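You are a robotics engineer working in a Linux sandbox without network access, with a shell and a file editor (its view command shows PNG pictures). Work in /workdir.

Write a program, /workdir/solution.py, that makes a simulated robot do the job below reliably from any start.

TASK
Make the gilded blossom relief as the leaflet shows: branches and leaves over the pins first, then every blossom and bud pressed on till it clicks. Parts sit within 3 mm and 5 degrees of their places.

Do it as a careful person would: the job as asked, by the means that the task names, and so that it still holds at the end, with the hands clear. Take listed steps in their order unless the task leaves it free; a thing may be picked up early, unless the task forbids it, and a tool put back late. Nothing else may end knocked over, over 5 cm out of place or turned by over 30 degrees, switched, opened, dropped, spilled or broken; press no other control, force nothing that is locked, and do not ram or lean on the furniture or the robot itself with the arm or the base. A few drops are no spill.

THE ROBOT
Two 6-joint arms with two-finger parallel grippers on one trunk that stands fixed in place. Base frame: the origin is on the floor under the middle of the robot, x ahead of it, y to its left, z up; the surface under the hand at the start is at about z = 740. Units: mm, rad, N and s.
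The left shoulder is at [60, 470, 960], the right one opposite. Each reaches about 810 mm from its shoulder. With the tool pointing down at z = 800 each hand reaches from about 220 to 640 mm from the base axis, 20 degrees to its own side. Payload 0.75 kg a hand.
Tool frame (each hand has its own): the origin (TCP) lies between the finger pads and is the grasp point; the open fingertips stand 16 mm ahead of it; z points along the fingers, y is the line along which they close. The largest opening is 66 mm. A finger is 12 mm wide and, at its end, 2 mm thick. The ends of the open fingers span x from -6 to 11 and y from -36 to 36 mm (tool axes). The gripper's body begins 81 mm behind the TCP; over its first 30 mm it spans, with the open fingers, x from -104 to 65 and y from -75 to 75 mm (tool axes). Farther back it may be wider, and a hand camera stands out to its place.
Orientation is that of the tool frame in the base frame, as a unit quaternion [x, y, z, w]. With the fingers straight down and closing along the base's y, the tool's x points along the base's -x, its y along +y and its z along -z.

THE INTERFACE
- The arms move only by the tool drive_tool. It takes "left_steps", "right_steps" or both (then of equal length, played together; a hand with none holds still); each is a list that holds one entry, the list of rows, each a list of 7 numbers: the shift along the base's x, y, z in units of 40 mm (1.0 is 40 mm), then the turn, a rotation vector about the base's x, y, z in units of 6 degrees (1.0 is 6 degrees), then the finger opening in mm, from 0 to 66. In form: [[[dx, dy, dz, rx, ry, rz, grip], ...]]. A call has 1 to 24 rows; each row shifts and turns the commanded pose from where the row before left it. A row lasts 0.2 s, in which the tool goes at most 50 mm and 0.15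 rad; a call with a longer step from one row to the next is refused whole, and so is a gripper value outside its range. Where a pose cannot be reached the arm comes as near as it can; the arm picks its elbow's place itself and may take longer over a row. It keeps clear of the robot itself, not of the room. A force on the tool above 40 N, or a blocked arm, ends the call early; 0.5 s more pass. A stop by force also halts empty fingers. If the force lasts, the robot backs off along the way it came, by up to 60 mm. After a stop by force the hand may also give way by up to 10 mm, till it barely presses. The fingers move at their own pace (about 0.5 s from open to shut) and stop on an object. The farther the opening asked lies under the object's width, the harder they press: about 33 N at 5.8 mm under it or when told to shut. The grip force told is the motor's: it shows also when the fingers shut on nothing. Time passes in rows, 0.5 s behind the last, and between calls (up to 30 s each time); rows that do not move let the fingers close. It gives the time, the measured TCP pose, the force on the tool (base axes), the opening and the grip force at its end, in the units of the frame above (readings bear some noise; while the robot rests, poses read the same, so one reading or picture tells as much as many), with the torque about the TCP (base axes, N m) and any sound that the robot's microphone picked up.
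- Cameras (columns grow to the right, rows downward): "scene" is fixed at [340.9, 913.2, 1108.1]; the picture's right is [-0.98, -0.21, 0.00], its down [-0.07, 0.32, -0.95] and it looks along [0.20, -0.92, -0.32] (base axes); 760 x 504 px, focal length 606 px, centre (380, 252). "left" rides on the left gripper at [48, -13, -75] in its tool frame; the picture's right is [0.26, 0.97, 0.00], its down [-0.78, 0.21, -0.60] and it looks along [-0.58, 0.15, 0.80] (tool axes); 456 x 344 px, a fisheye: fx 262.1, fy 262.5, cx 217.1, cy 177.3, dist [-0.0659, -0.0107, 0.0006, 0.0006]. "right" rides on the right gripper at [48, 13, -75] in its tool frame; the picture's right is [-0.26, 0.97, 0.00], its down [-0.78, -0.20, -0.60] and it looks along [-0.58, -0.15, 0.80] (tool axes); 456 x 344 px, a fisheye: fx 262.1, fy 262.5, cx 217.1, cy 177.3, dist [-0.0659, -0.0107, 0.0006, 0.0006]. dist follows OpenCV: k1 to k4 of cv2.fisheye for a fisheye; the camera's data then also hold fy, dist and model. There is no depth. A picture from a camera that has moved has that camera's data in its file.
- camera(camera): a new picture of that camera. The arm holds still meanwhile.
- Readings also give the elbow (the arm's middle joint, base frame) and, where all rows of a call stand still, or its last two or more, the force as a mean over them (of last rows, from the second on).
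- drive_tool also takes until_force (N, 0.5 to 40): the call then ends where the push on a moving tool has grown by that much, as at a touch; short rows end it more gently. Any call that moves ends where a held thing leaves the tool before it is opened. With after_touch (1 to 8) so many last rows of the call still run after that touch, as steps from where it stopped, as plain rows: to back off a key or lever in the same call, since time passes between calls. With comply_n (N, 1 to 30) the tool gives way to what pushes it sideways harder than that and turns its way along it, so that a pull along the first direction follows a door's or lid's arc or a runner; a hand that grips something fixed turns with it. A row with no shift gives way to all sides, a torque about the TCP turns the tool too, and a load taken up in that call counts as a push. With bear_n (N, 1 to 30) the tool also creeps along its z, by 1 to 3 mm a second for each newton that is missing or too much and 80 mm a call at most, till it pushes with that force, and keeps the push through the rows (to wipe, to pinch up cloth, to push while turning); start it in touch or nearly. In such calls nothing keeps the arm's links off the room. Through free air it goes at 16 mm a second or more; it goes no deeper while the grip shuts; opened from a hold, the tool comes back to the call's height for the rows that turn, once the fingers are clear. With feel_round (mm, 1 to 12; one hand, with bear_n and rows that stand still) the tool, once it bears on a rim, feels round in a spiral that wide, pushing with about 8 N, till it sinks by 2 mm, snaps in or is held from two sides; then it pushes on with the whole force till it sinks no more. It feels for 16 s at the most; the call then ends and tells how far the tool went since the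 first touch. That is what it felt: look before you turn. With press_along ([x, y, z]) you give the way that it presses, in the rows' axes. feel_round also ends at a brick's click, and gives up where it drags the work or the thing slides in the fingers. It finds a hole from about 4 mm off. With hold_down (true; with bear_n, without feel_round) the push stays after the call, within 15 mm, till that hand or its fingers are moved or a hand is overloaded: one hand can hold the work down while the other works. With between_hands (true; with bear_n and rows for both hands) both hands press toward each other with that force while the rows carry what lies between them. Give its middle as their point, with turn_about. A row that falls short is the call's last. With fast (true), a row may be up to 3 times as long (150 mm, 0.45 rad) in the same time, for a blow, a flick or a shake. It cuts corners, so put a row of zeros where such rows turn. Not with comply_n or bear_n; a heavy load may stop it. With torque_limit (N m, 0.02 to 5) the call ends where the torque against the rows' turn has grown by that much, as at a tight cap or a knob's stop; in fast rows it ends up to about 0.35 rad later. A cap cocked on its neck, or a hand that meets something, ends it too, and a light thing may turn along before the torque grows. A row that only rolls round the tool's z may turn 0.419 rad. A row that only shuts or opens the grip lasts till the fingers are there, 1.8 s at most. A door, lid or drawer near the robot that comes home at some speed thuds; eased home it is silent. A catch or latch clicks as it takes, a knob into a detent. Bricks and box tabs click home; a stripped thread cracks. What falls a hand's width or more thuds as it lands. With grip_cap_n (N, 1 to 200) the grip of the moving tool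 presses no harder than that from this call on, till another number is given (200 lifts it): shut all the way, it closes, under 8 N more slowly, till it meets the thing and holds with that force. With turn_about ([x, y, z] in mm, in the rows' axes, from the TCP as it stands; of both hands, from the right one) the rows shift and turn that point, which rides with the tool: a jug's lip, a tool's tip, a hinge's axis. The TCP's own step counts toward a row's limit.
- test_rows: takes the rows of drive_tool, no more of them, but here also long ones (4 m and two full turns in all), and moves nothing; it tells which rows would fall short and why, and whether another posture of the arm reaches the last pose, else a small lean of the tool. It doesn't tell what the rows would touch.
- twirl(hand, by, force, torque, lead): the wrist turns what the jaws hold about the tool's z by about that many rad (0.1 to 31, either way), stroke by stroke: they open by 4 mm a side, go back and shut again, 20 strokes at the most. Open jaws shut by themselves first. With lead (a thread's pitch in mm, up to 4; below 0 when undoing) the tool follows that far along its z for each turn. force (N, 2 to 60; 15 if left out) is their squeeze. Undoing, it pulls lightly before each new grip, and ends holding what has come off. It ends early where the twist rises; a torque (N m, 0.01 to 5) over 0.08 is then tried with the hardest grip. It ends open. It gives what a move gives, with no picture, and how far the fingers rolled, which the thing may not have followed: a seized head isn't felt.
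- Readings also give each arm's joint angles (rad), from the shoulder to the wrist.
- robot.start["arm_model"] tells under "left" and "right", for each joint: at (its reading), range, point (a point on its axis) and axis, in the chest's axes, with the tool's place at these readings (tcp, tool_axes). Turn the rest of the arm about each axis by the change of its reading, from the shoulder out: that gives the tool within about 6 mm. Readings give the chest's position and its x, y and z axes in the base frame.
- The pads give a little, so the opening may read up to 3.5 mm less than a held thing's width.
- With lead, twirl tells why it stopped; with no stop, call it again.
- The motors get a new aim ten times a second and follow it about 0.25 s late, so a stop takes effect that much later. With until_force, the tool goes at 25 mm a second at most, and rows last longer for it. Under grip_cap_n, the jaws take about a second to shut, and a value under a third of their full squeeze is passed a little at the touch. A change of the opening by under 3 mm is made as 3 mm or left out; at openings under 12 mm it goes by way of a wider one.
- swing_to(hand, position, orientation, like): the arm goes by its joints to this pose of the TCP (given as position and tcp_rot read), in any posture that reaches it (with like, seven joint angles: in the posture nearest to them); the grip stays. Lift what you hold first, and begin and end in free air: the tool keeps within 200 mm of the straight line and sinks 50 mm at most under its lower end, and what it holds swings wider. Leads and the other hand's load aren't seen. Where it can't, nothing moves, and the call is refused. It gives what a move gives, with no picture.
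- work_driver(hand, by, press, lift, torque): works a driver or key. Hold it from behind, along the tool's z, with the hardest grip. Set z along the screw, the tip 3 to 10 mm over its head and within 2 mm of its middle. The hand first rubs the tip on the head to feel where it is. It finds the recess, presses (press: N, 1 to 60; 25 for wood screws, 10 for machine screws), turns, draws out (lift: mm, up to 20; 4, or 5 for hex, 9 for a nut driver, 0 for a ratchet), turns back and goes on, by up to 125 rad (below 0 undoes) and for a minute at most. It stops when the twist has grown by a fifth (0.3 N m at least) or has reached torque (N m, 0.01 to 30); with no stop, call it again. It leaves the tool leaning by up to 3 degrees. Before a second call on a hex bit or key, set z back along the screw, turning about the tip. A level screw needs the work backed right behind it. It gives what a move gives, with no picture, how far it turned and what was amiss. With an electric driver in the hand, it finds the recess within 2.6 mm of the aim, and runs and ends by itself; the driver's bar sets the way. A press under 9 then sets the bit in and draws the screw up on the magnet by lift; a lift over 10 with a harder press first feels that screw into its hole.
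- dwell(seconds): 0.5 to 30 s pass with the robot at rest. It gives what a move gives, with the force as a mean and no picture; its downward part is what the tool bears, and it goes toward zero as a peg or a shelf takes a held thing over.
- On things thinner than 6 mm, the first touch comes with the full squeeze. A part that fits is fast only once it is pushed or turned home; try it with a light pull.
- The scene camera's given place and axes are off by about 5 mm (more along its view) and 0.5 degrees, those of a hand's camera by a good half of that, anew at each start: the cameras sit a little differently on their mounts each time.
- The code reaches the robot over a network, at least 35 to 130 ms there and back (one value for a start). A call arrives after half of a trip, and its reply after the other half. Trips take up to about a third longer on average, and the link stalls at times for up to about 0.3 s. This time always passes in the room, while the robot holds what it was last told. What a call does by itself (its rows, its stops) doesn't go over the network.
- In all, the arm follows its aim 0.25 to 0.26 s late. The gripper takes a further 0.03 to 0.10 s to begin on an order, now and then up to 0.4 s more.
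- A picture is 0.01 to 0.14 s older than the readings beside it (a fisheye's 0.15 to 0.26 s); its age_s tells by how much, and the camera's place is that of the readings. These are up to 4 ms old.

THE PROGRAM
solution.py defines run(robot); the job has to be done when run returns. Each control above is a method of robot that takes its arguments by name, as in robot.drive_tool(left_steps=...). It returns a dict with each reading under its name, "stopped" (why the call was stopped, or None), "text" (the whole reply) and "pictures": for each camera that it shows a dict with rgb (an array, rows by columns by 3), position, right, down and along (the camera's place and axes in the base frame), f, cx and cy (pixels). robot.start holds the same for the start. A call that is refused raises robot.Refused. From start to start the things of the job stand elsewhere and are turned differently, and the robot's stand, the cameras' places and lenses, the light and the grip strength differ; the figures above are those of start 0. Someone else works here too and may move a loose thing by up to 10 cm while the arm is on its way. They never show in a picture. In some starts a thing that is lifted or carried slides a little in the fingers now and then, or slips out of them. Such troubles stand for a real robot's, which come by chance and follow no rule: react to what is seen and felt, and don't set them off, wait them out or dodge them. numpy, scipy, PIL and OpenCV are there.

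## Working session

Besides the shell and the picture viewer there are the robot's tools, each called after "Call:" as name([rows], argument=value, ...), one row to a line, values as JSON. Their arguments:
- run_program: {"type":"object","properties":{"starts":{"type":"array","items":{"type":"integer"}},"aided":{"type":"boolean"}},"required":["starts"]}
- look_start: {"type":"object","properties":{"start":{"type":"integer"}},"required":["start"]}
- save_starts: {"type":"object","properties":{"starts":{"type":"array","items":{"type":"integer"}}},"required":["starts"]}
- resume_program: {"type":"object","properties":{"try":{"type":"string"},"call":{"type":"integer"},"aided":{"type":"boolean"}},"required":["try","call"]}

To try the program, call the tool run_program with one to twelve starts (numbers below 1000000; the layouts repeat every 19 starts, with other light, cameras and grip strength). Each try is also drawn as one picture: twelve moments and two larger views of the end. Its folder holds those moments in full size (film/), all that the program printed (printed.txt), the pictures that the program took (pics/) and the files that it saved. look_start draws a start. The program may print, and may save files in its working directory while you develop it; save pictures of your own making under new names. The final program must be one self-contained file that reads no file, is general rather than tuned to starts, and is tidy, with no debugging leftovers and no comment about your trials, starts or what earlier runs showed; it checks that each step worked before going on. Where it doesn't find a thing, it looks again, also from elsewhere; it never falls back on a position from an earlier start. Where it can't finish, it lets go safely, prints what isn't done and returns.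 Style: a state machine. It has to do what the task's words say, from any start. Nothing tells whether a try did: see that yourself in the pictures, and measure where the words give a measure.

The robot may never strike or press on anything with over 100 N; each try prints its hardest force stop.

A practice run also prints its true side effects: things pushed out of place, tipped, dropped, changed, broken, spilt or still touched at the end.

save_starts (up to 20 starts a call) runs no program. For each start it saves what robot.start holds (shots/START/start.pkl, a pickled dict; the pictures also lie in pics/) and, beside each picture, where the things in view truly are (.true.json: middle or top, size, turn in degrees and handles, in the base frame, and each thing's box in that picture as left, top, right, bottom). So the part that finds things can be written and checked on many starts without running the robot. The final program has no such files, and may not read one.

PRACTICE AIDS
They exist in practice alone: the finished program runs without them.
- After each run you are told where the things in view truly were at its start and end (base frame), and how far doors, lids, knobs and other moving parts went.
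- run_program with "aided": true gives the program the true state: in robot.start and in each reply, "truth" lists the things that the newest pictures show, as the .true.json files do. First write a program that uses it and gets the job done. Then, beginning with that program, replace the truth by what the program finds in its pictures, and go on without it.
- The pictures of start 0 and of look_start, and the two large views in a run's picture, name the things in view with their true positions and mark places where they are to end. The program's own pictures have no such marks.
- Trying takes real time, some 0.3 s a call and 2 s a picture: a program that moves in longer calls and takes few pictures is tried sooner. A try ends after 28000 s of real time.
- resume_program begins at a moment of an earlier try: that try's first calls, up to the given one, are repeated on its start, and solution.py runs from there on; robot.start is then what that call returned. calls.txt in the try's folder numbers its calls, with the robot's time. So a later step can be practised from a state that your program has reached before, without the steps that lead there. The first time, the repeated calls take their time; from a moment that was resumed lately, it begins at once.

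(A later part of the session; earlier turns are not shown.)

```bash
cd /workdir/dev; cat src/d_arm.py
```

```text
# ---------------------------------------------------------------- the arms

LINK_TO_TOOL = ry(np.pi / 2)
REACH = 592.
JOINTS = [0, 1, 3, 4, 5, 6]
STIFFNESS = np.array([43, 265, 227, 10, 37, 10]) * 1e3
TIP = np.array([4., 0., 14.])
OPEN = 66.


class Arm:
    """One arm's geometry and drive. `angles` are as the motors read them; `errors` turn them into true poses."""

    def __init__(self, robot, side):
        self.robot, self.side = robot, side
        self.sign = 1 if side == 'left' else -1
        model = robot.start['arm_model'][side]
        joints = np.array([model['point'][1], model['point'][3], model['point'][5], model['tcp']], float)
        self.shoulder = joints[0] + robot.start['chest position']
        self.lengths = norm(np.diff(joints, axis=0))
        self.senses, self.zeros, self.readings = np.array([-self.sign, 1, 1, -self.sign, 1, -self.sign]), 0., 0
        self.read(robot.start)
        self.lowest = self.angles[1] + model['range'][1][1] - model['at'][1]
        self.aim, self.grip = self.angles + self.springs(self.angles)[0], OPEN
        self.halted, self.clicked, self.parked = False, False, False
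        self.mount = inv(self.forward(self.angles)) @ Picture(robot.start['pictures'][side]).told
        self.fingers, self.errors, self.finger_fits = inv(self.mount), np.zeros(12), []

    def forward(self, angles):
        upper = rz(angles[0]) @ ry(angles[1])
        lower = upper @ ry(angles[2])
        hand = lower @ rx(angles[3]) @ ry(angles[4]) @ rx(angles[5])
        return frame(hand @ LINK_TO_TOOL, self.shoulder + self.lengths @ [upper[:, 0], lower[:, 0], hand[:, 0]])

    def backward(self, pose):
        a, b, c = self.lengths
        wrist = pose[:3, 3] - c * pose[:3, 2] - self.shoulder
        d = min(norm(wrist), a + b - 1e-3)
        waist = np.arctan2(wrist[1], wrist[0])
        upper = -np.arctan2(wrist[2], norm(wrist[:2])) - np.arccos((a * a + d * d - b * b) / (2 * a * d))
        elbow = np.arccos((d * d - a * a - b * b) / (2 * a * b))
        m = (rz(waist) @ ry(upper + elbow)).T @ pose[:3, :3] @ LINK_TO_TOOL.T
        return np.array([waist, upper, elbow, np.arctan2(m[1, 0], -m[2, 0]), np.arccos(np.clip(m[0, 0], -1, 1)),
                         np.arctan2(m[0, 1], m[0, 2])])

    def slopes(self, angles):
        """How the tool turns and shifts, in its own axes, with each joint."""
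        back = inv(self.forward(angles))
        return np.array([untwist(back @ self.forward(angles + step)) for step in np.eye(6) * 1e-5]).T / 1e-5

    def shifts(self, point):
        """How a point of the tool shifts, in the base's axes, with each joint."""
        slopes = self.slopes(self.angles)
        return self.tool()[:3, :3] @ (slopes[3:] + np.cross(slopes[:3].T, point).T)

    def camera(self, angles, errors=None):
        errors = self.errors if errors is None else errors
        return self.forward(angles + errors[:6]) @ self.mount @ twist(errors[6:])

    def tool(self, angles=None):
        return self.camera(self.angles if angles is None else angles) @ self.fingers

    def angles_for(self, tool):
        return self.backward(tool @ inv(self.mount @ twist(self.errors[6:]) @ self.fingers)) - self.errors[:6]

    def stretch(self, tool):
        return norm(tool[:3, 3] - self.lengths[2] * tool[:3, 2] - self.shoulder)

    def reaches(self, tool):
        if not 230 < self.stretch(tool) < REACH:
            return False
        angles = self.angles_for(tool)
        return angles[1] < self.lowest and .12 < angles[4] < 2.1 and abs(angles[3]) < 1.7 and abs(angles[5]) < 2.8

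    def bearing(self, point):
        return np.arctan2(point[1] - self.shoulder[1], point[0] - self.shoulder[0])

    def read(self, reply):
        """Blends the joints' readings with the tool's, which are finer in position."""
        pose = frame(Rotation.from_quat(reply[self.side + '_tcp_rot']).as_matrix(), reply[self.side + '_position'])
        joints, angles = np.array(reply[self.side + '_joint angles'])[JOINTS] * self.senses, self.backward(pose)
        self.readings += 1
        self.zeros += (angles - joints - self.zeros) / self.readings
        weighted = self.slopes(angles) * np.repeat([.6, .006], 3)[:, None]
        self.angles = angles + np.linalg.solve(weighted.T @ weighted + np.eye(6), joints + self.zeros - angles)
        self.opening = reply[self.side + '_width']
        self.force = np.array(reply[self.side + '_wrist_force'])

    @staticmethod
    def springs(angles):
        """A joint rests at its aim less a sag, give or take its friction's slack; both grow with its load."""
        forearm = .6 * np.cos(angles[1] + angles[2])
        whole = np.cos(angles[1]) + forearm
        return (np.array([0, -.015 * whole, -.01 * forearm, 0, 0, 0]),
                np.array([.002, .003 + .008 * whole, .005, .0025, .003, .0025]))

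    def learn(self, before, trust):
        """After a move in free air, a joint that went has used up its slack; that tells where its aim is."""
        sag, slack = self.springs(self.angles)
        moved, lag = self.angles - before, self.aim - self.angles - sag
        self.aim = self.aim + trust * (np.clip(lag + np.sign(moved) * (abs(moved) > .0015), -slack, slack) - lag)

    def drive(self, aims, pace=45):
        """Leads the joints' aim through the given angles, by at most `pace` mm in a row, and rests."""
        rows, pose = [], self.forward(self.aim)
        for aim in aims:
            goal = self.forward(np.r_[aim[0], min(aim[1], self.lowest - .003), aim[2:]])
            move, turn = goal[:3, 3] - pose[:3, 3], logm(goal[:3, :3] @ pose[:3, :3].T)
            count = int(max(norm(move) / pace, norm(turn) / .14)) + 1
            rows += [(np.r_[move / count / 40, turn / count / (6 * DEG), self.grip].tolist(),
                      frame(expm(turn * k / count) @ pose[:3, :3], pose[:3, 3] + move * k / count))
                     for k in range(1, count + 1)]
            pose = goal
        rows.append(([0.] * 6 + [float(self.grip)], pose))
        for begin in range(0, len(rows), 24):
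            batch = rows[begin:begin + 24]
            reply = self.robot.drive_tool(**{self.side + '_steps': [[row for row, _ in batch]]})
            self.read(reply)
            self.aim, self.parked = self.backward(batch[-1][1]), False
            self.clicked |= 'snap' in reply['text']
            self.halted = bool(reply['stopped']) or 'out of reach' in reply['text']
            if self.halted:
                self.aim = self.angles
                break

    def move(self, tools, pace=45, free=True):
        """Goes through true tool poses, with the joints' sag and slack allowed for."""
        aims, path = [], [self.angles] + [self.angles_for(tool) for tool in tools]
        for before, goal in zip(path, path[1:]):
            sag, slack = self.springs(goal)
            aims.append(goal + sag + slack * np.clip((goal - before) / .003, -1, 1))
        self.drive(aims, pace)
        if free and not self.halted:
            self.learn(path[-2], [.2, .6, .5, .3, .5, .3])

    def nudge(self, step, point=TIP, free=True):
        """Shifts a point of the tool a little. The aim isn't turned, as the arm follows turns only in jerks."""
        effect, before = self.shifts(point), self.angles
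        cause = np.linalg.solve(self.slopes(before), np.vstack([np.zeros((3, 3)), self.tool()[:3, :3].T]))
        sag, slack = self.springs(self.angles)
        lag, order = np.clip(self.aim - self.angles - sag, -slack, slack), np.zeros(3)
        for _ in range(100):
            wound = lag + cause @ order
            order += .4 * (step - effect @ (wound - np.clip(wound, -slack, slack)))
        self.drive([self.backward(shift(order) @ self.forward(self.aim))], 5)
        if free and not self.halted:
            self.learn(before, .8)

    def press(self, force, point=TIP):
        """Winds the joints up so that a point of the tool pushes straight down; a force of 0 unwinds them."""
        windup = -force * self.shifts(point)[2] / STIFFNESS
        sag, slack = self.springs(self.angles)
        aim = self.angles + sag + windup + np.clip(windup, -slack, slack)
        self.drive([(self.aim + aim) / 2, aim])

    def set_grip(self, opening):
        self.grip = min(opening, OPEN)
        self.drive([])

    def miss(self, goal, point=TIP):
        return apply(goal, point) - apply(self.tool(), point)

    def route(self, goal, points):
        """Poses on the joints' straight way to a goal, lifted so that the given points of the tool don't dip."""
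        start, end = self.angles, self.angles_for(goal)
        tools = [self.tool(angles) for angles in np.linspace(start, end, int(abs(end - start).max() / .08) + 2)]
        lows = np.array([apply(tool, points)[:, 2].min() for tool in tools])
        lifts = np.maximum(np.linspace(lows[0], lows[-1], len(lows)) - lows, 0)
        return [shift(0, 0, lift) @ tool for lift, tool in zip(lifts, tools)][1:]

    def photograph(self):
        reply = self.robot.camera(camera=self.side)
        self.clicked |= 'snap' in reply['text']
        self.drive([])
        return Picture(reply['pictures'][self.side])
```

```bash
cd /workdir/dev; cat src/e_scene.py
```

```text
# ---------------------------------------------------------------- what is known of the table

SLIDES = np.vstack([np.zeros(4), np.diag([.25, .2, 4, 4]), -np.diag([.25, .2, 4, 4])])


class Part:
    """A loose part with its pose in the base frame. It is `known` once it has been seen from near by."""

    def __init__(self, kind, pose, known=False):
        self.kind, self.pose, self.known, self.floor = kind, pose, known, pose[2, 3]


class Place:
    """Where a part belongs, in the panel's axes, and where the part on it has been seen."""

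    def __init__(self, kind, u, v, z):
        self.kind, self.pose, self.filled, self.clicked = kind, shift(u, v, z), None, False

    @property
    def skew(self):
        return wrap(yaw_of(self.filled), self.kind.period)

    def sits_on(self, pin):
        return norm(self.kind.holes + self.pose[:2, 3] - pin).min() < 1

    def __str__(self):
        return '%s at (%.0f, %.0f)' % (self.kind.name, *self.pose[:2, 3])


class Hold:
    """A part's pose in the tool's axes. A picture tells its depth badly, so fits start from an anchor."""

    def __init__(self, kind, pose):
        self.kind, self.pose, self.anchor, self.depth_doubt, self.gauged = kind, pose, pose, 1., False

    def see(self, pose):
        slide = untwist(inv(self.anchor) @ pose)
        if norm(slide[:3]) > .06 or norm(slide[3:]) > 3:
            self.anchor, self.depth_doubt, self.gauged = pose, 1.5, False
        self.pose = pose

    def gauge(self, eye, lower_by):
        """Moves the part along the line of sight, since a touch has shown it to be that much lower."""
        ray = apply(inv(self.pose), eye) - [0, 0, self.kind.level]
        self.pose = self.anchor = self.pose @ shift(-lower_by * ray / ray[2])
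        self.depth_doubt, self.gauged = .15, True


class View:
    def __init__(self, arm, picture):
        self.arm, self.picture, self.angles = arm, picture, arm.angles
        self.panel = None

    @property
    def camera(self):
        return self.arm.camera(self.angles)


class Scene:
    """A Kalman filter over both arms' errors and the panel's pose, and a list of the loose parts."""

    PANEL_AT = slice(24, 28)
    ARM_DOUBT = np.r_[[.012] * 3, [.045] * 3, [.007] * 3, [2.5] * 3]
    ARM_NOISE = np.r_[[.0007] * 3, [.0015] * 3, [.0005] * 3, [.15] * 3]

    def __init__(self, arms):
        self.state = np.r_[np.zeros(24), 520, 0, 740, 0]
        self.doubt = spread(self.ARM_DOUBT, self.ARM_DOUBT, 1, 1, 1.5, .01)
        self.share = {arm: slice(12 * n, 12 * n + 12) for n, arm in enumerate(arms)}
        for arm in arms:
            arm.errors = self.state[self.share[arm]]
        self.panel_known, self.creep, self.parts = False, (0, 0), []
        self.places = [Place(kind, *kind.middle, FACE) for kind in BRANCHES]
        self.places += [Place(LEAF, u, v, FACE) for u, v in LEAF_PINS]
        self.places += [Place(kind, u, v, SHOULDER) for kind, pins in
                        ((BUD, LEAF_PINS), (PINK, PINK_PINS), (WHITE, WHITE_PINS)) for u, v in pins]

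    @property
    def panel(self):
        return flat(*self.state[self.PANEL_AT])

    @property
    def table(self):
        return self.state[26]

    def relief(self, without=None):
        """The panel with what lies on it, as solids in the panel's axes."""
        return PANEL.solids + [solid for place in self.places if place.filled is not None and place is not without
                               for solid in moved(place.kind.solids, place.filled)]

    def loosen_panel(self, distance, angle, pose=None):
        """Allows for the panel having moved, to a given pose if that is known."""
        self.doubt[self.PANEL_AT, self.PANEL_AT] += spread(distance, distance, 0, angle)
        if pose is not None:
            self.state[[24, 25, 27]] = pose[0, 3], pose[1, 3], yaw_of(pose)

    def view(self, arm, picture):
        """Finds the fingers in a new picture, which tells where the camera sits on the hand, and blots them out."""
        if arm.opening > 60 and len(arm.finger_fits) < 7:
            match = picture.match(finger_solids(arm.opening)[:2], inv(arm.mount), spread([.007] * 3, [3] * 3), widest=16)
            arm.finger_fits.append(untwist(arm.mount @ match.pose))
            arm.fingers = inv(arm.mount) @ twist(np.median(arm.finger_fits, 0))
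        picture.hide((finger_solids(arm.opening), arm.fingers), 3)
        return View(arm, picture)

    def forecast(self, view, body):
        """A body's pose in the camera's axes, how it hangs on the state, and the doubt about it."""
        def seen(state):
            return inv(view.arm.camera(view.angles, state[self.share[view.arm]])) @ body(state)

        pose, slopes = seen(self.state), np.zeros((6, 28))
        for k in np.r_[self.share[view.arm], self.PANEL_AT]:
            slopes[:, k] = untwist(inv(pose) @ seen(self.state + 1e-5 * np.eye(28)[k])) / 1e-5
        noise = slopes[:, self.share[view.arm]] * self.ARM_NOISE
        return pose, slopes, slopes @ self.doubt @ slopes.T + noise @ noise.T

    def settle_waists(self):
        """Takes the waists' errors as known, since one arm's views can't tell them from the panel's pose."""
        for k in (0, 12):
            self.doubt -= np.outer(self.doubt[k], self.doubt[k]) / (self.doubt[k, k] + 1e-9)
        self.creep = .7, .003

    def find_panel(self, view, others=(), anywhere=True):
        """Fits the panel to a view, where it was or else anywhere, and learns from that."""
        self.loosen_panel(*self.creep)
        solids = self.relief()
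        match = self.fit_panel(view, self.panel, solids, others) if self.panel_known else Match(None, None)
        if match.score < .75 and anywhere:
            found = view.picture.candidates(PANEL, view.camera, self.table, (450, 0), 280, 2)
            poses = [pose @ turn for _, pose in found for turn in PANEL.turns] + [self.panel] * self.panel_known
            best = max((self.fit_panel(view, pose, solids, others, 50) for pose in poses),
                       key=lambda rival: rival.merit, default=match)
            if best.merit > max(1.3 * match.merit, 45) and best.score > .55:
                match, self.panel_known = best, True
                self.loosen_panel(50, .5, view.camera @ match.pose)
        if match.score < .5 or match.agreeing < 30:
            return False
        before = self.state.copy()
        for _ in range(2):
            guess, slopes, doubt = self.forecast(view, lambda state: flat(*state[self.PANEL_AT]))
            gain = self.doubt @ slopes.T @ np.linalg.inv(doubt)
            self.state[:] = before + gain @ (untwist(inv(guess) @ match.pose) + slopes @ (self.state - before))
        self.doubt -= gain @ (doubt - match.covariance) @ gain.T
        self.doubt = (self.doubt + self.doubt.T) / 2
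        view.panel = view.camera @ match.pose
        return True

    def fit_panel(self, view, pose, solids, others, slack=0):
        """Fits the panel near a pose; the slack is in mm, on top of the filter's doubt."""
        offset = inv(self.panel) @ pose
        guess, _, doubt = self.forecast(view, lambda state: flat(*state[self.PANEL_AT]) @ offset)
        doubt += spread(0, 0, slack / 100, slack, slack, 0)
        pixels = 3 * view.picture.focal[0] * np.sqrt(np.trace(doubt[3:, 3:]) + 1e4 * doubt[2, 2]) / norm(guess[:3, 3])
        return view.picture.match(solids, guess, doubt, others, max(6, pixels))

    def fit_part(self, view, kind, pose, others, widest, shaded=False):
        """Fits a part that lies level near the given pose."""
        guess, _, doubt = self.forecast(view, lambda state: shift(0, 0, state[26] - self.table) @ pose)
        doubt += spread([.004 if kind is kind.upright else .03] * 2, .001 if kind is BUD else .15, 6, 6, .2)
        return view.picture.match(kind.solids, guess, doubt, others, widest, shaded)

    def things(self, camera, without=None):
        """The panel and the loose parts, as bodies in a camera's axes."""
        return [(self.relief(), inv(camera) @ self.panel)] + [(part.kind.solids, inv(camera) @ part.pose)
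                                                              for part in self.parts if part is not without]

    def refit(self, view, part, least):
        """Finds a loose part again from near by; tells whether it still lies there."""
        kind, others, pose = part.kind, self.things(view.camera, part), part.pose
        if kind is not kind.upright:
            pose = flat(*pose[:2, 3], part.floor, yaw_of(pose))
        turns = (0, .33, -.33) if kind in (LEAF, PINK, WHITE) else (0,)
        for shaded, turn in product({False, bool(self.on_panel(pose[:3, 3]))}, turns):
            match = self.fit_part(view, kind, pose @ frame(rz(turn * kind.period)), others, 16, shaded)
            if match.score > least:
                part.pose, part.known = view.camera @ match.pose, True
                return True
        return False

    def guess_fallen(self, view, kind, middle, half):
        """Rough poses for a part that may lie any way up, on the table or the panel, the likeliest first."""
        picture, camera, guesses = view.picture, view.camera, []
        for solids, pose in self.things(camera):
            picture.hide(([solid for solid in solids if solid.colour == kind.colour], pose), 1)
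        for lying, raised in product(attitudes(kind), (False, True)):
            if self.on_panel(np.r_[middle[:2], 0], half * (1 if raised else -1)) == raised:
                found = picture.candidates(lying, camera, self.table + raised * (FACE + 3), middle, half, 4, True)
                guesses += [(-score, lying, pose) for score, pose in found if norm(pose[:2, 3] - middle[:2]) < 1.2 * half
                            and self.on_panel(pose[:3, 3], 15 if raised else -15) == raised and within_table(pose[:3, 3])]
        return [guess[1:] for guess in sorted(guesses, key=first)]

    def find_fallen(self, views, kind, middle, half):
        """Matches in the base frame for a fallen part, each fitted to the views in turn; the best come first."""
        others, centre, matches = {view: self.things(view.camera) for view in views}, shift(0, 0, kind.level), []
        for order in permutations(views):
            for lying, pose in self.guess_fallen(order[0], kind, middle, half)[:32 // len(views)]:
                solids, pose = moved(lying.solids, inv(lying.attitude @ centre)), pose @ lying.attitude @ centre
                doubt, fits = spread([.15 if kind in BRANCHES else .3] * 3, [5] * 3), {}
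                for view in order + order[:-1]:
                    fits[view] = view.picture.match(solids, inv(view.camera) @ pose, doubt, others[view], 4 if fits else 10)
                    pose, doubt = view.camera @ fits[view].pose, fits[view].covariance + spread([.01] * 3, [.7] * 3)
                pose = pose @ inv(centre)
                if self.may_lie(kind, pose):
                    matches.append(Match(pose, doubt, *np.sum([(fit.agreeing, fit.visible) for fit in fits.values()], 0)))
        return sorted(matches, key=lambda match: -match.merit)

    def gap_under(self, kind, pose):
        points = apply(pose, kind.skin)
        return (points[:, 2] - self.table - FACE * self.on_panel(points, -3)).min()

    def may_lie(self, kind, pose):
        """Whether a part rests on something at a pose, and isn't a known one seen twice."""
        twins = [part.pose @ part.kind.attitude for part in self.parts if part.kind.upright is kind]
        twins += [self.panel @ place.filled for place in self.places if place.kind is kind and place.filled is not None]
        gaps = [norm(apply(twin - pose, kind.level * UP)) for twin in twins]
        return -8 < self.gap_under(kind, pose) < 20 and min(gaps, default=np.inf) > 12

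    def add_fallen(self, kind, pose):
        gap = self.gap_under(kind, pose)
        pose = shift(0, 0, -gap * (gap < 2.5)) @ pose
        if lean_of(pose) < 6 * DEG and pose[2, 3] < self.table + 5:
            self.parts.append(Part(kind, flat(*pose[:2, 3], self.table, yaw_of(pose)), True))
        else:
            tumbled = Tumbled(kind, pose[:3, :3])
            self.parts.append(Part(tumbled, pose @ inv(tumbled.attitude), True))

    def carry_along(self, before):
        """Loose parts on the panel go with it."""
        for part in self.parts:
            if (abs((inv(before) @ part.pose)[:2, 3]) < HALF_PANEL).all():
                part.pose = self.panel @ inv(before) @ part.pose

    def check_place(self, view, place):
        """Fits the part on a place and tells whether it sits down on its pins; its turn is noted."""
        if view.panel is None:
            return False
        kind, panel = place.kind, inv(view.camera) @ view.panel
        seat = place.pose @ frame(rz(round(yaw_of(place.filled) / kind.period) * kind.period))
        doubt = spread(.03, .03, 1e-3 if kind is BUD else .05, 1, 1, 2)
        match = view.picture.match(kind.solids, panel @ seat, doubt, [(self.relief(place), panel)])
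        error = inv(panel @ seat) @ match.pose
        if (match.score < .55 or match.agreeing < 25 or norm(error[:2, 3]) > 2.5 or abs(error[2, 3]) > 3
                or lean_of(error) > 4 * DEG):
            return False
        place.filled = seat @ frame(rz(yaw_of(error) * (kind not in BRANCHES)))
        return True

    def fit_held(self, view, hold):
        """Fits a part between the fingers, near where it was gripped or, if it has slid, farther off."""
        def fit(tool_twist, slack, depth, widest):
            guess = view.arm.fingers @ shift(middle) @ twist(np.array(tool_twist, float)) @ shift(-middle) @ hold.anchor
            doubt = spread(np.array([.03, .03, 1e-3 if kind is BUD else .03, 1.5, 1.5]) * slack, depth)
            return view.picture.match(kind.solids, guess, doubt, behind, widest, shaded=True)

        kind = hold.kind
        middle = apply(hold.anchor, [0, 0, kind.level]) if kind not in BRANCHES else TIP
        behind = [(self.relief(), inv(view.camera) @ self.panel)]
        match = fit([0] * 6, 1, hold.depth_doubt, 6)
        if match.score < .75:
            rivals = [fit([0, lean, turn, x, 0, z], 3, 3, 10) for lean, turn, x, z in SLIDES]
            best = max(rivals, key=lambda rival: rival.merit)
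            match = best if best.merit > 1.15 * match.merit else match
        if match.score > .45:
            hold.see(inv(view.arm.fingers) @ match.pose)
        return match.score > .45

    def on_panel(self, point, margin=0.):
        return (abs(apply(inv(self.panel), point)[..., :2]) < HALF_PANEL + margin).all(-1)

    def fast(self, place):
        """Whether the part on a place has clicked home, or lies under one that has."""
        return any(other.clicked and place.sits_on(other.pose[:2, 3]) for other in self.places)

    def tumbled(self):
        return [part for part in self.parts if part.kind is not part.kind.upright]

    def find_parts(self, view, middle, kinds=KINDS, half=240):
        """Updates the list of loose parts from a square of the table; gives those that were seen."""
        picture, camera, found = view.picture, view.camera, []
        panel = [(PANEL.solids[:1], inv(camera) @ self.panel)]
        for kind in kinds:
            for _, rough in picture.candidates(kind, camera, self.table, middle, half, 2 if kind in BRANCHES else 7):
                distance = norm(rough[:3, 3] - camera[:3, 3])
                if self.on_panel(rough[:3, 3]) or not within_table(rough[:3, 3]) or distance > 480:
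                    continue
                match = self.fit_part(view, kind, rough, panel, 10 if distance < 220 else 6)
                outline = picture.focal[0] / distance * (330 if kind in BRANCHES else 2 * np.pi * kind.radius) / 1.6
                least = (.65, .45) if kind in BRANCHES else (.45, .25)
                if match.score > least[0] and match.agreeing > least[1] * outline:
                    found.append((match.score * match.merit / outline, Part(kind, camera @ match.pose)))
        seen = []
        for _, part in sorted(found, key=lambda pair: -pair[0]):
            if not any(overlap(part, other) for other in seen + self.tumbled()):
                seen.append(part)
        for old in list(self.parts):
            points = apply(inv(camera) @ old.pose, np.c_[old.kind.discs[:, :2], old.kind.discs[:, 3] / 2])
            plain = (old.kind in kinds and (abs(old.pose[:2, 3] - middle[:2]) < half).all() and norm(points).max() < 330
                     and all(picture.shows(picture.project(points + off)).all() for off in np.vstack([np.eye(3), -np.eye(3)]) * 14))
            if plain or any(overlap(old, part) for part in seen):
                self.parts.remove(old)
        self.parts += seen
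        return seen


def within_table(point):
    return 185 < point[0] < 820 and abs(point[1]) < 680


def discs_of(kind, pose):
    """A thing's covering discs in the base frame: x, y, radius, top."""
    tops = apply(pose, kind.discs[:, [0, 1, 3]])
    return np.c_[tops[:, :2], kind.discs[:, 2], tops[:, 2]]


def overlap(a, b):
    these, those = discs_of(a.kind, a.pose), discs_of(b.kind, b.pose)
    near = norm(these[:, None, :2] - those[None, :, :2]) < .7 * (these[:, None, 2] + those[None, :, 2])
    return max(near.any(0).mean(), near.any(1).mean()) > .3 or (a.kind.upright is b.kind.upright in BRANCHES)
```

```bash
cd /workdir/dev; cat src/f_plan.py
```

```text
# ---------------------------------------------------------------- ways to hold things

TILTS = np.array([0, 10, 18, 25, 32, 38, 44, 49]) * DEG
RESCUE_TILTS = np.array([-38, -25, 0, 25, 44]) * DEG
DRAG_TILTS = np.array([0, 25, 38, 48, 56]) * DEG
STEEPEST_FITTING = 26 * DEG
TIGHT = 100
PIN_OPENING, PUSH_GAP = 24, 9
STAND_FRONT, STAND_TOP = 185., 836.
HAND_BODY = np.array([(x, y, -81) for x in np.linspace(-104, 65, 12) for y in np.linspace(-75, 75, 11)]
                     + [(x, y, -69) for x in (40, 53, 66) for y in np.linspace(-28, 28, 6)])


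def hand_points(opening):
    """Points on the fingers' skin and under the hand's body, in the tool's axes."""
    rings = [FINGER_TIP + (FINGER_WAIST - FINGER_TIP) * share for share in (0, .08, .16, .26, .38, .55, .75, 1)]
    skin = np.vstack([np.linspace(corners[k], corners[k + 2], 5) for corners in rings for k in (0, 1)])
    skin = np.vstack([skin, FINGER_ROOT]) + [0, opening / 2, 0]
    return np.vstack([skin, skin * [1, -1, 1], HAND_BODY])


OPEN_HAND = hand_points(OPEN)


def clearance(points, discs, bottom=-np.inf):
    """The least gap between points and upright columns."""
    points = points[(points[:, 2] < discs[:, 3].max(initial=-1e3) + 10) & (points[:, 2] > bottom)]
    level = norm(points[:, None, :2] - discs[None, :, :2]) - discs[:, 2]
    return np.maximum(level, points[:, None, 2] - discs[:, 3]).min(initial=10)


def gaps_between(these, those):
    return norm(these[:, None, :2] - those[None, :, :2]) - these[:, None, 2] - those[None, :, 2]


class Grip:
    """The tool's pose in a part's axes: the pads meet at `point`, with the fingertips at the height `tip`.

    `snug` is how the part moves as the pads close; `righting` is the cost of then putting it down upright."""

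    def __init__(self, point, heading, tilt, tip, width, cost=0., spare=12):
        turn, rise = pointing(heading, tilt), point[2] - tip
        inset = min(5, rise / (2 * abs(np.sin(tilt)) + 1e-9))
        depth = (rise - inset * abs(np.sin(tilt))) / np.cos(tilt)
        self.tool = frame(turn, point - turn @ [3.9 + np.sign(tilt) * (5 - inset), 0, 16.9 - depth])
        self.point, self.tilt, self.width, self.opening = point, abs(tilt), width, width + spare
        self.cost, self.snug, self.righting = cost + (tilt / .3) ** 2, np.eye(4), 0.


def room_on(branch, tool, width):
    """The gap between the half-open fingers and the rest of a branch."""
    return clearance(apply(tool, np.vstack([hand_points(width + 3), hand_points(width + 12)])), branch.discs, -1)


def branch_pinches(branch):
    """Points along a branch's thick limb, with its heading, width and height there."""
    return [((x, y, 4.5), np.arctan2(b[1] - a[1], b[0] - a[0]), width, height)
            for a, b in branch.spans for x, y, width, height in np.linspace(a, b, 6)[1:-1] if height > 8]


@cache
def grips_for(kind):
    if kind is not kind.upright:
        return list(rescue_grips(kind))
    if kind is BUD:
        return [Grip((0, 0, 8), 0, tilt, 3, 16) for tilt in TILTS]
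    if kind is LEAF:
        ways = [(tilt, 0) for tilt in TILTS] + [(TILTS[-1], 3.5), (TILTS[-1], 7)]
        return [Grip(rz(heading) @ (-short, 0, 5), heading, tilt, 1.2, 37, short ** 2 / 2)
                for heading in (7.5 * DEG, 37.5 * DEG) for tilt, short in ways]
    if kind not in BRANCHES:
        return [Grip((0, 0, 11), side * np.pi / 2, tilt, 3, 2 * kind.radius - 1) for side in (1, -1) for tilt in TILTS]
    grips = []
    for (point, heading, width, _), turn, tilt in product(branch_pinches(kind), (0, np.pi), TILTS):
        grip = Grip(point, heading + turn, tilt, 1.2, width, (norm(point[:2]) / 20) ** 2)
        room = room_on(kind, grip.tool, width)
        grip.cost += 3 * max(0, 1 - room)
        if room > .2 and norm(point[:2]) < 52:
            grips.append(grip)
    return grips


def rescue_grips(kind):
    """Grips on a tumbled part, across it or from its top to its underside, whichever lies more or less level."""
    upright, attitude = kind.upright, kind.attitude
    if upright in BRANCHES:
        pinches = [(point, *way, 5.5) for point, heading, width, height in branch_pinches(upright)
                   for way in ((rz(heading)[:, 1], width), (UP, height))]
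    else:
        usual, height = grips_for(upright)[0], upright.discs[0, 3]
        by_socket = upright in (PINK, WHITE) and lean_of(attitude) > 150 * DEG
        point, width, below = (4 * UP, 14.6, 3.5) if by_socket else (usual.point, usual.width, 5.5)
        downhill = np.arctan2(attitude[2, 1], attitude[2, 0])
        pinches = [(point, rz(downhill + turn)[:, 1], width, below) for turn in np.arange(8) * np.pi / 8]
        pinches.append((height / 2 * UP, UP, height, 5.5))
    for (point, closing, width, below), side, tilt, spare in product(pinches, (1, -1), RESCUE_TILTS, (12, 4)):
        point, closing = apply(attitude, point), attitude[:3, :3] @ closing
        heading, slope = np.arctan2(closing[1], closing[0]), np.arcsin(np.clip(closing[2], -1, 1))
        if abs(slope) > (46 if upright in BRANCHES else 25) * DEG or (spare < 12 and upright in BRANCHES):
            continue
        grip = Grip(point, heading + side * np.pi / 2, tilt, max(1.2, point[2] - below), width,
                    (slope / .2) ** 2 + (norm(point[:2]) / 25) ** 2 + 12 - spare, spare)
        grip.snug = frame(expm(slope * rz(heading)[:, 1]), point) @ shift(-point)
        tool = inv(grip.snug @ attitude) @ grip.tool
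        if upright not in BRANCHES or room_on(upright, tool, width) > 0:
            lean = way_down(upright, tool, width)[1]
            helps = lean < max((27 if upright is BUD else 50) * DEG, lean_of(attitude) - 85 * DEG)
            grip.righting = (lean / .25) ** 2 if helps else np.inf
            yield grip


def way_down(kind, tool, width):
    """The tool's poses that put a held part down as nearly upright as the hand's bulk allows, and the lean that is left.

    A branch that is held upside down by one end is stood on the other, and swivels down between the pads."""
    axis = np.cross(tool[:3, 2], -UP)
    axis, hand, pinch = axis / (norm(axis) + 1e-9), hand_points(width + 12), apply(tool, TIP)
    for lean in np.arange(0, np.pi, 3 * DEG):
        up = expm(axis * lean)[2]
        heights, tilt = kind.skin @ up, np.arccos(np.clip(-up @ tool[:3, 2], -1, 1))
        lift = max(heights.min() - (apply(tool, hand) @ up - 5 * (hand[:, 2] < -60)).min(), 0)
        if lift < 4 and tilt < 76 * DEG:
            break
    swivels = kind in BRANCHES and lean > .2 and abs(axis @ tool[:3, 1]) > .9 and heights.max() < pinch @ up + 25
    foot, way = kind.skin[heights.argmin()], []
    for share in np.linspace(0, 1, 8) if swivels else [0]:
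        point = [*foot[:2], lift] + expm(axis * lean * (1 - share)) @ (pinch - foot)
        way.append(frame(expm(axis * (lean + (tilt - 30 * DEG) * share)) @ tool[:3, :3], point) @ shift(-TIP))
    return way, 0 if swivels else lean


class Errand:
    """An arm takes a part with a grip: to its place, to a spot on the table as it lies, or else to set it upright."""

    def __init__(self, arm, part, grip, place=None, spot=None):
        self.arm, self.part, self.grip, self.place, self.spot = arm, part, grip, place, spot
        self.kind = part.kind.upright if spot is None else part.kind
        self.taken_with = None

    def take(self):
        """The hold on the part, now that the fingers have shut on it."""
        self.taken_with = self.arm.tool()
        attitude = self.part.kind.attitude @ inv(self.kind.attitude)
        return Hold(self.kind, inv(self.taken_with) @ self.part.pose @ self.grip.snug @ attitude)


class Stroke:
    """An arm leads a point of the panel along a line: a pin between the fingers, or an edge before them."""

    def __init__(self, arm, tool, handle, move, panel, pinched):
        self.arm, self.tool, self.handle, self.move, self.pinched = arm, inv(panel) @ tool, handle, move, pinched
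        self.poses = slid(panel, handle, move)


def slid(panel, handle, move):
    """The panel's poses while one point of it is led along a straight line."""
    poses = [panel]
    for _ in range(10):
        lever, step = poses[-1][:2, :2] @ handle, move[:2] / 10
        turn = (lever[0] * step[1] - lever[1] * step[0]) / (100 ** 2 + lever @ lever)
        poses.append(shift(*(step - turn * np.array([-lever[1], lever[0]])), 0) @ poses[-1] @ frame(rz(turn)))
    return poses


def distance_left(panel, goal):
    return np.hypot(apart(panel, goal), 90 * wrap(yaw_of(panel) - yaw_of(goal)))


def way_between(a, b):
    turn = logm(b[:3, :3] @ a[:3, :3].T)
    return [frame(expm(turn * share) @ a[:3, :3], a[:3, 3] + (b - a)[:3, 3] * share) for share in np.linspace(0, 1, 8)]


def gap_to_panel(discs, poses):
    points = np.c_[discs[:, :2], np.zeros(len(discs))]
    return min((norm(np.maximum(abs(apply(inv(pose), points)[:, :2]) - HALF_PANEL, 0)) - discs[:, 2]).min()
               for pose in poses)


def gap_to_stand(points):
    return np.maximum(points[:, 0] - STAND_FRONT, points[:, 2] - STAND_TOP).min()


def stand_off(arm, tool, height):
    """A pose over a grip, drawn back along the fingers as far as the stand and the wrist allow, to keep the part in view."""
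    for back in np.linspace(.7 * height, 0, 5):
        pose = shift(0, 0, height - back) @ tool @ shift(0, 0, -back / max(-tool[2, 2], .6))
        roll, pitch = arm.angles_for(pose)[3:5]
        if gap_to_stand(apply(pose, OPEN_HAND)) > 8 and abs(roll) < 1.9 and pitch > .25:
            break
    return pose


class Planner:
    """Weighs tool poses by the arm's comfort and the room round the hand."""

    def __init__(self, scene, arms):
        self.scene, self.arms = scene, arms
        self.chance = np.random.default_rng(0)

    def columns(self, without=None):
        """All that stands up from the table or the panel, as covering discs."""
        scene = self.scene
        things = [(part.kind, part.pose) for part in scene.parts if part is not without]
        things += [(place.kind, scene.panel @ place.filled) for place in scene.places
                   if place.filled is not None and place is not without]
        return np.vstack([discs_of(PANEL, scene.panel)[1:]] + [discs_of(*thing) for thing in things])

    def room(self, tool, opening, columns):
        points = apply(tool, hand_points(opening))
        local = apply(inv(self.scene.panel), points)
        beside = np.maximum((abs(local[:, :2]) - HALF_PANEL).max(1), local[:, 2] - FACE)
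        room = min(clearance(points, columns[norm(columns[:, :2] - tool[:2, 3]) < 160]), gap_to_stand(points))
        return room if self.scene.on_panel(tool[:3, 3]) and beside.min() > 0 else min(room, beside.min())

    def strain(self, arm, tool):
        if not arm.reaches(tool):
            return np.inf
        angles = arm.angles_for(tool)
        if tool[0, 3] < 340 and gap_to_stand(apply(arm.forward(angles), OPEN_HAND)) < 1:
            return np.inf
        return ((max(arm.stretch(tool) - 520, 0) / 25) ** 2 + (angles[5] / 1.2) ** 2 + (angles[3] / .8) ** 2
                + (max(.6 - angles[4], 0) / .2) ** 2 + TIGHT * (angles[4] < .3 or angles[1] > arm.lowest - .012))

    def cost(self, arm, tool, grip, columns):
        room = min(self.room(tool, opening, columns) for opening in (grip.width + 2, grip.opening - 2))
        return self.strain(arm, tool) + max(6 - room, 0) ** 2 / 3 + TIGHT * (room < .5) if room > -1.5 else np.inf

    def best_turn(self, arm, kind, tool, grip, pose, columns):
        """The least cost and its tool pose, over the turns of a part that look alike; `tool` is in the part's axes."""
        best = np.inf, None
        tools = [pose @ turn @ tool for turn in kind.turns]
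        for strain, tool in sorted(((self.strain(arm, tool), tool) for tool in tools), key=first):
            if strain >= best[0]:
                break
            best = min(best, (self.cost(arm, tool, grip, columns), tool), key=first)
        return best

    def costs(self, kind, pose, thing=None, steepest=np.pi):
        """For each arm and each of the kind's grips, the cost of holding it at a pose."""
        columns = self.columns(thing)
        return np.array([[self.best_turn(arm, kind, grip.tool, grip, pose, columns)[0]
                          if grip.tilt < steepest else np.inf for grip in grips_for(kind)] for arm in self.arms])

    def viewpoints(self, target, distance, tilt, busy, setbacks):
        """An arm and two poses from which its camera sees a point aslant, from different sides."""
        ways = []
        for arm, heading, lean in product(self.arms, np.arange(16) * np.pi / 8, (0, .2, .35, .5, .7, .9)):
            turn = pointing(heading, lean)
            tool = frame(turn, target - turn @ apply(inv(arm.fingers), distance * np.array([0, -.2, .98])))
            tool[2, 3] += max(self.scene.table + 55 - apply(tool, OPEN_HAND)[:, 2].min(), 0)
            cost = min(self.strain(arm, tool), arm.stretch(tool) + 1e3) + ((lean - tilt) / .15) ** 2
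            ways.append((cost + 2 * (arm is not busy) + self.chance.uniform(0, setbacks), arm, heading, tool))
        pairs = [(a[0] + b[0] + ((abs(wrap(a[2] - b[2])) - np.pi / 2) / .25) ** 2, a[1], a[3], b[3])
                 for a, b in combinations(sorted(ways, key=first)[:50], 2) if a[1] is b[1]]
        return min(pairs, key=first)[1:]

    def taking(self, part, setbacks=0):
        """The costs of taking a part; after setbacks they are shuffled a little, so that other grips get a turn."""
        own = [grip.cost + self.chance.uniform(0, 2 * setbacks) for grip in grips_for(part.kind)]
        return self.costs(part.kind, part.pose, part) + own

    def errand(self, part, costs, **goal):
        arm, grip = np.unravel_index(costs.argmin(), costs.shape)
        return Errand(self.arms[arm], part, grips_for(part.kind)[grip], **goal)

    def fitting(self, places, setbacks):
        """The next errand for places of one kind: straight to a place if one grip will do, else by way of the table."""
        kind = places[0].kind
        parts = [part for part in self.scene.parts if part.kind is kind]
        if not parts:
            return None
        takes = np.array([self.taking(part, setbacks) for part in parts])
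        puts = np.array([self.costs(kind, self.scene.panel @ place.pose, place, STEEPEST_FITTING) for place in places])
        totals = takes[:, None] + puts[None]
        least = np.minimum(totals.min((2, 3)), 1e4)
        i, j = min(zip(*linear_sum_assignment(least)), key=lambda pair: least[pair])
        if least[i, j] < TIGHT:
            return self.errand(parts[i], totals[i, j], place=places[j])
        easiest = takes.min((1, 2)).argmin()
        errand = self.detour(parts[easiest], takes[easiest], puts.min(0), [self.scene.panel])
        return errand if errand or least[i, j] == 1e4 else self.errand(parts[i], totals[i, j], place=places[j])

    def righting(self, setbacks):
        """An errand that sets a tumbled part upright, or else lays it where that can be done."""
        for part in self.scene.tumbled():
            take, put = self.taking(part, setbacks), np.array([[grip.righting for grip in grips_for(part.kind)]] * 2)
            if (take + put).min() < take.min() + put.min() + 25:
                return self.errand(part, take + put)
            errand = self.detour(part, take, put, [self.scene.panel])
            if errand:
                return errand
        return None

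    def detour(self, part, take, put, panel_poses):
        """An errand to a spot from which the part can be taken again with one of the grips that `put` allows."""
        if take.min() == np.inf or put.min() == np.inf:
            return None
        taker, putter = (self.arms[costs.min(1).argmin()] for costs in (take, put + .01 * np.minimum(take.min(1), 50)[:, None]))
        for spot in islice(self.free_spots(part, taker, putter, panel_poses), 60):
            there = self.costs(part.kind, spot, part)
            if (take + there).min() < take.min() + 20 and (put + there).min() < put.min() + 20:
                return self.errand(part, take + there, spot=spot)
        return None

    def dragging(self, part):
        """An arm and two tool poses, in a part's axes, between which the fingertips draw it to where it can be gripped."""
        columns, starts, ends = self.columns(part), [], []
        for arm, (x, y, radius, top) in product(self.arms, discs_of(part.kind, part.pose)[::3]):
            bearing = arm.bearing((x, y))
            for share, swing, tilt in product((0, .35, .6, .8), (0, .6, -.6), DRAG_TILTS):
                point = [x, y, top] - share * radius * rz(bearing)[:, 0]
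                grip, eased = (Grip(point, bearing + swing, lean, top, 0, 40 * share, 4) for lean in (tilt, min(tilt, .75)))
                starts.append((grip.cost + self.cost(arm, grip.tool, grip, columns), arm, grip.tool, eased.tool))
        cost, arm, start, eased = min(starts, key=first)
        for way, length in product(CIRCLE[::2], (12, 22, 40)):
            moves = [shift(*way * step, 0) for step in np.linspace(0, length, 6)]
            jam = np.diff([self.jam(part.kind, move @ part.pose, columns) for move in moves]).clip(0).sum()
            if jam < 5 and arm.reaches(moves[-1] @ eased):
                grasp = self.costs(part.kind, moves[-1] @ part.pose, part) + [grip.cost for grip in grips_for(part.kind)]
                ends.append((min(grasp.min(), 2 * TIGHT) + 5 * jam + self.chance.uniform(0, 3), moves[-1] @ eased))
        if not ends or cost == np.inf:
            return None
        return arm, inv(part.pose) @ start, inv(part.pose) @ min(ends, key=first)[1]

    def jam(self, kind, pose, columns):
        """How far a part at a pose overlaps other things and the panel's edge."""
        discs = discs_of(kind, pose)
        edge = abs((abs(apply(inv(self.scene.panel), discs[:, :3])[:, :2]) - HALF_PANEL).max(1))
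        return max((discs[:, 2] - edge).max(), 0) + max(-gaps_between(discs, columns).min(), 0)

    def free_spots(self, part, taker, putter, panel_poses):
        """Poses on the table with room round them, those that suit both arms first."""
        def trouble(point):
            reaches = np.array([norm((point - arm.shoulder)[:2]) for arm in (taker, putter)])
            return (((reaches - 450) / 60) ** 2).sum() + norm(point - part.pose[:3, 3]) / 100

        columns = self.columns(part)
        points = [np.array([x, y, self.scene.table]) for x in range(260, 590, 25) for y in range(-575, 600, 25)]
        for point in sorted(points, key=trouble):
            swing = taker.bearing(point) - taker.bearing(part.pose[:3, 3])
            for turn in (0, .8, -.8, 1.6, -1.6, 2.4, -2.4, np.pi) if len(part.kind.turns) == 1 else (0,):
                spot = flat(*point, yaw_of(part.pose) + swing + turn)
                discs = discs_of(part.kind, spot)
                if (gaps_between(discs, columns).min() > 30 and gap_to_panel(discs, panel_poses) > 45
                        and discs[:, 0].min() > 225):
                    yield spot

    def landing(self, errand, hold):
        """The tool's poses that put a held part down: on the errand's spot, on another, or else where it lay."""
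        arm, grip, columns = errand.arm, errand.grip, self.columns()
        way = way_down(hold.kind, inv(hold.pose), grip.width)[0]
        planned = [] if errand.spot is None else [errand.spot]
        others = self.free_spots(Part(hold.kind, errand.part.pose), arm, arm, [self.scene.panel])
        for number, spot in enumerate(chain(planned, islice(others, 600))):
            tool = self.best_turn(arm, hold.kind, way[0], grip, spot, columns)[1]
            if tool is not None:
                errand.spot = tool @ inv(way[0])
                worst = max(self.cost(arm, errand.spot @ tool, grip, columns) for tool in way)
                if worst < (TIGHT if number < len(planned) else 5 + number / 10):
                    return [errand.spot @ tool for tool in way]
        errand.spot = errand.taken_with @ hold.pose
        return [errand.taken_with]

    def clearing(self, panel_poses, setbacks):
        """The parts that lie in the panel's way, and an errand that takes one of them aside."""
        parts = [part for part in self.scene.parts if not self.scene.on_panel(part.pose[:3, 3])
                 and gap_to_panel(discs_of(part.kind, part.pose), panel_poses) < 20]
        for part in parts:
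            gentle = np.where([[grip.tilt < STEEPEST_FITTING for grip in grips_for(part.kind)]] * 2, 0, np.inf)
            errand = self.detour(part, self.taking(part, setbacks), gentle, panel_poses)
            if errand:
                return parts, errand
        return parts, None

    def pull(self, goal):
        """The stroke on a pin that brings the panel nearest to a pose."""
        panel, ways = self.scene.panel, []
        for pin in PINS:
            covers = [place.kind for place in self.scene.places if place.filled is not None and place.sits_on(pin)]
            if not any(kind in CLICKING for kind in covers):
                ways += [(pin, move, apply(panel, [*pin, 30.5 if covers else 22]), move)
                         for move in fan(apply(goal, [*pin, 0]) - apply(panel, [*pin, 0]), 110)]
        return self.best_stroke(ways, goal, True)

    def push(self, goal):
        """The stroke on an edge that brings the panel nearest to a pose."""
        panel, ways = self.scene.panel, []
        wanted = (inv(panel) @ goal)[:2, 3]
        for inward, along in np.array([[(0, 1), (1, 0)], [(1, 0), (0, 1)], [(-1, 0), (0, 1)]]):
            ahead, normal = max(wanted @ inward, 0), panel[:3, :2] @ inward
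            moves = fan(ahead * normal + np.clip(wanted @ along, -.4 * ahead, .4 * ahead) * panel[:3, :2] @ along, 80)
            for share in np.linspace(-.8, .8, 17):
                handle = (share * along - inward) * HALF_PANEL
                start = apply(panel, [*handle, 11]) - (PUSH_GAP + 8) * normal
                ways += [(handle, move, start, normal) for move in moves if move @ normal > .9 * norm(move)]
        return self.best_stroke(ways, goal, False)

    def best_stroke(self, ways, goal, pinched):
        """Ways are a handle, its move, where the fingertips start, and the line along which they had best close."""
        panel, columns, best, least = self.scene.panel, self.columns(), None, np.inf
        lefts = [distance_left(slid(panel, *way[:2])[-1], goal) for way in ways]
        for left, (handle, move, start, line) in sorted(zip(lefts, ways), key=first):
            if left > min(least, distance_left(panel, goal) - 6):
                break
            along = np.arctan2(line[1], line[0])
            skews = (0, .4, -.4) if pinched else (0, .5, 1, 1.5, -.5, -1, -1.5)
            for arm, side, skew, tilt in product(self.arms, (1, -1), skews, TILTS[:5]):
                grip = Grip(start + 3 * UP, along + side * np.pi / 2 + skew, tilt, start[2], 0, 20 * pinched * skew ** 2)
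                tools, opening = [grip.tool, shift(move) @ grip.tool], PIN_OPENING * pinched
                cost = left + 2 * (grip.cost + sum(self.strain(arm, tool) for tool in tools))
                if (cost < least and self.room(grip.tool, opening, columns) > (.5 if pinched else 5)
                        and gap_to_stand(apply(tools[1], hand_points(opening))) > 8):
                    best, least = Stroke(arm, grip.tool, handle, move, panel, pinched), cost
        return best


def fan(move, longest):
    """Level moves about a wanted one."""
    move = move * (1, 1, 0)
    return [rz(turn) @ move * min(share, longest / (norm(move) + 1e-6))
            for turn in (0, .15, -.15, .3, -.3) for share in {1, 1 if norm(move) > longest else .7}]
```

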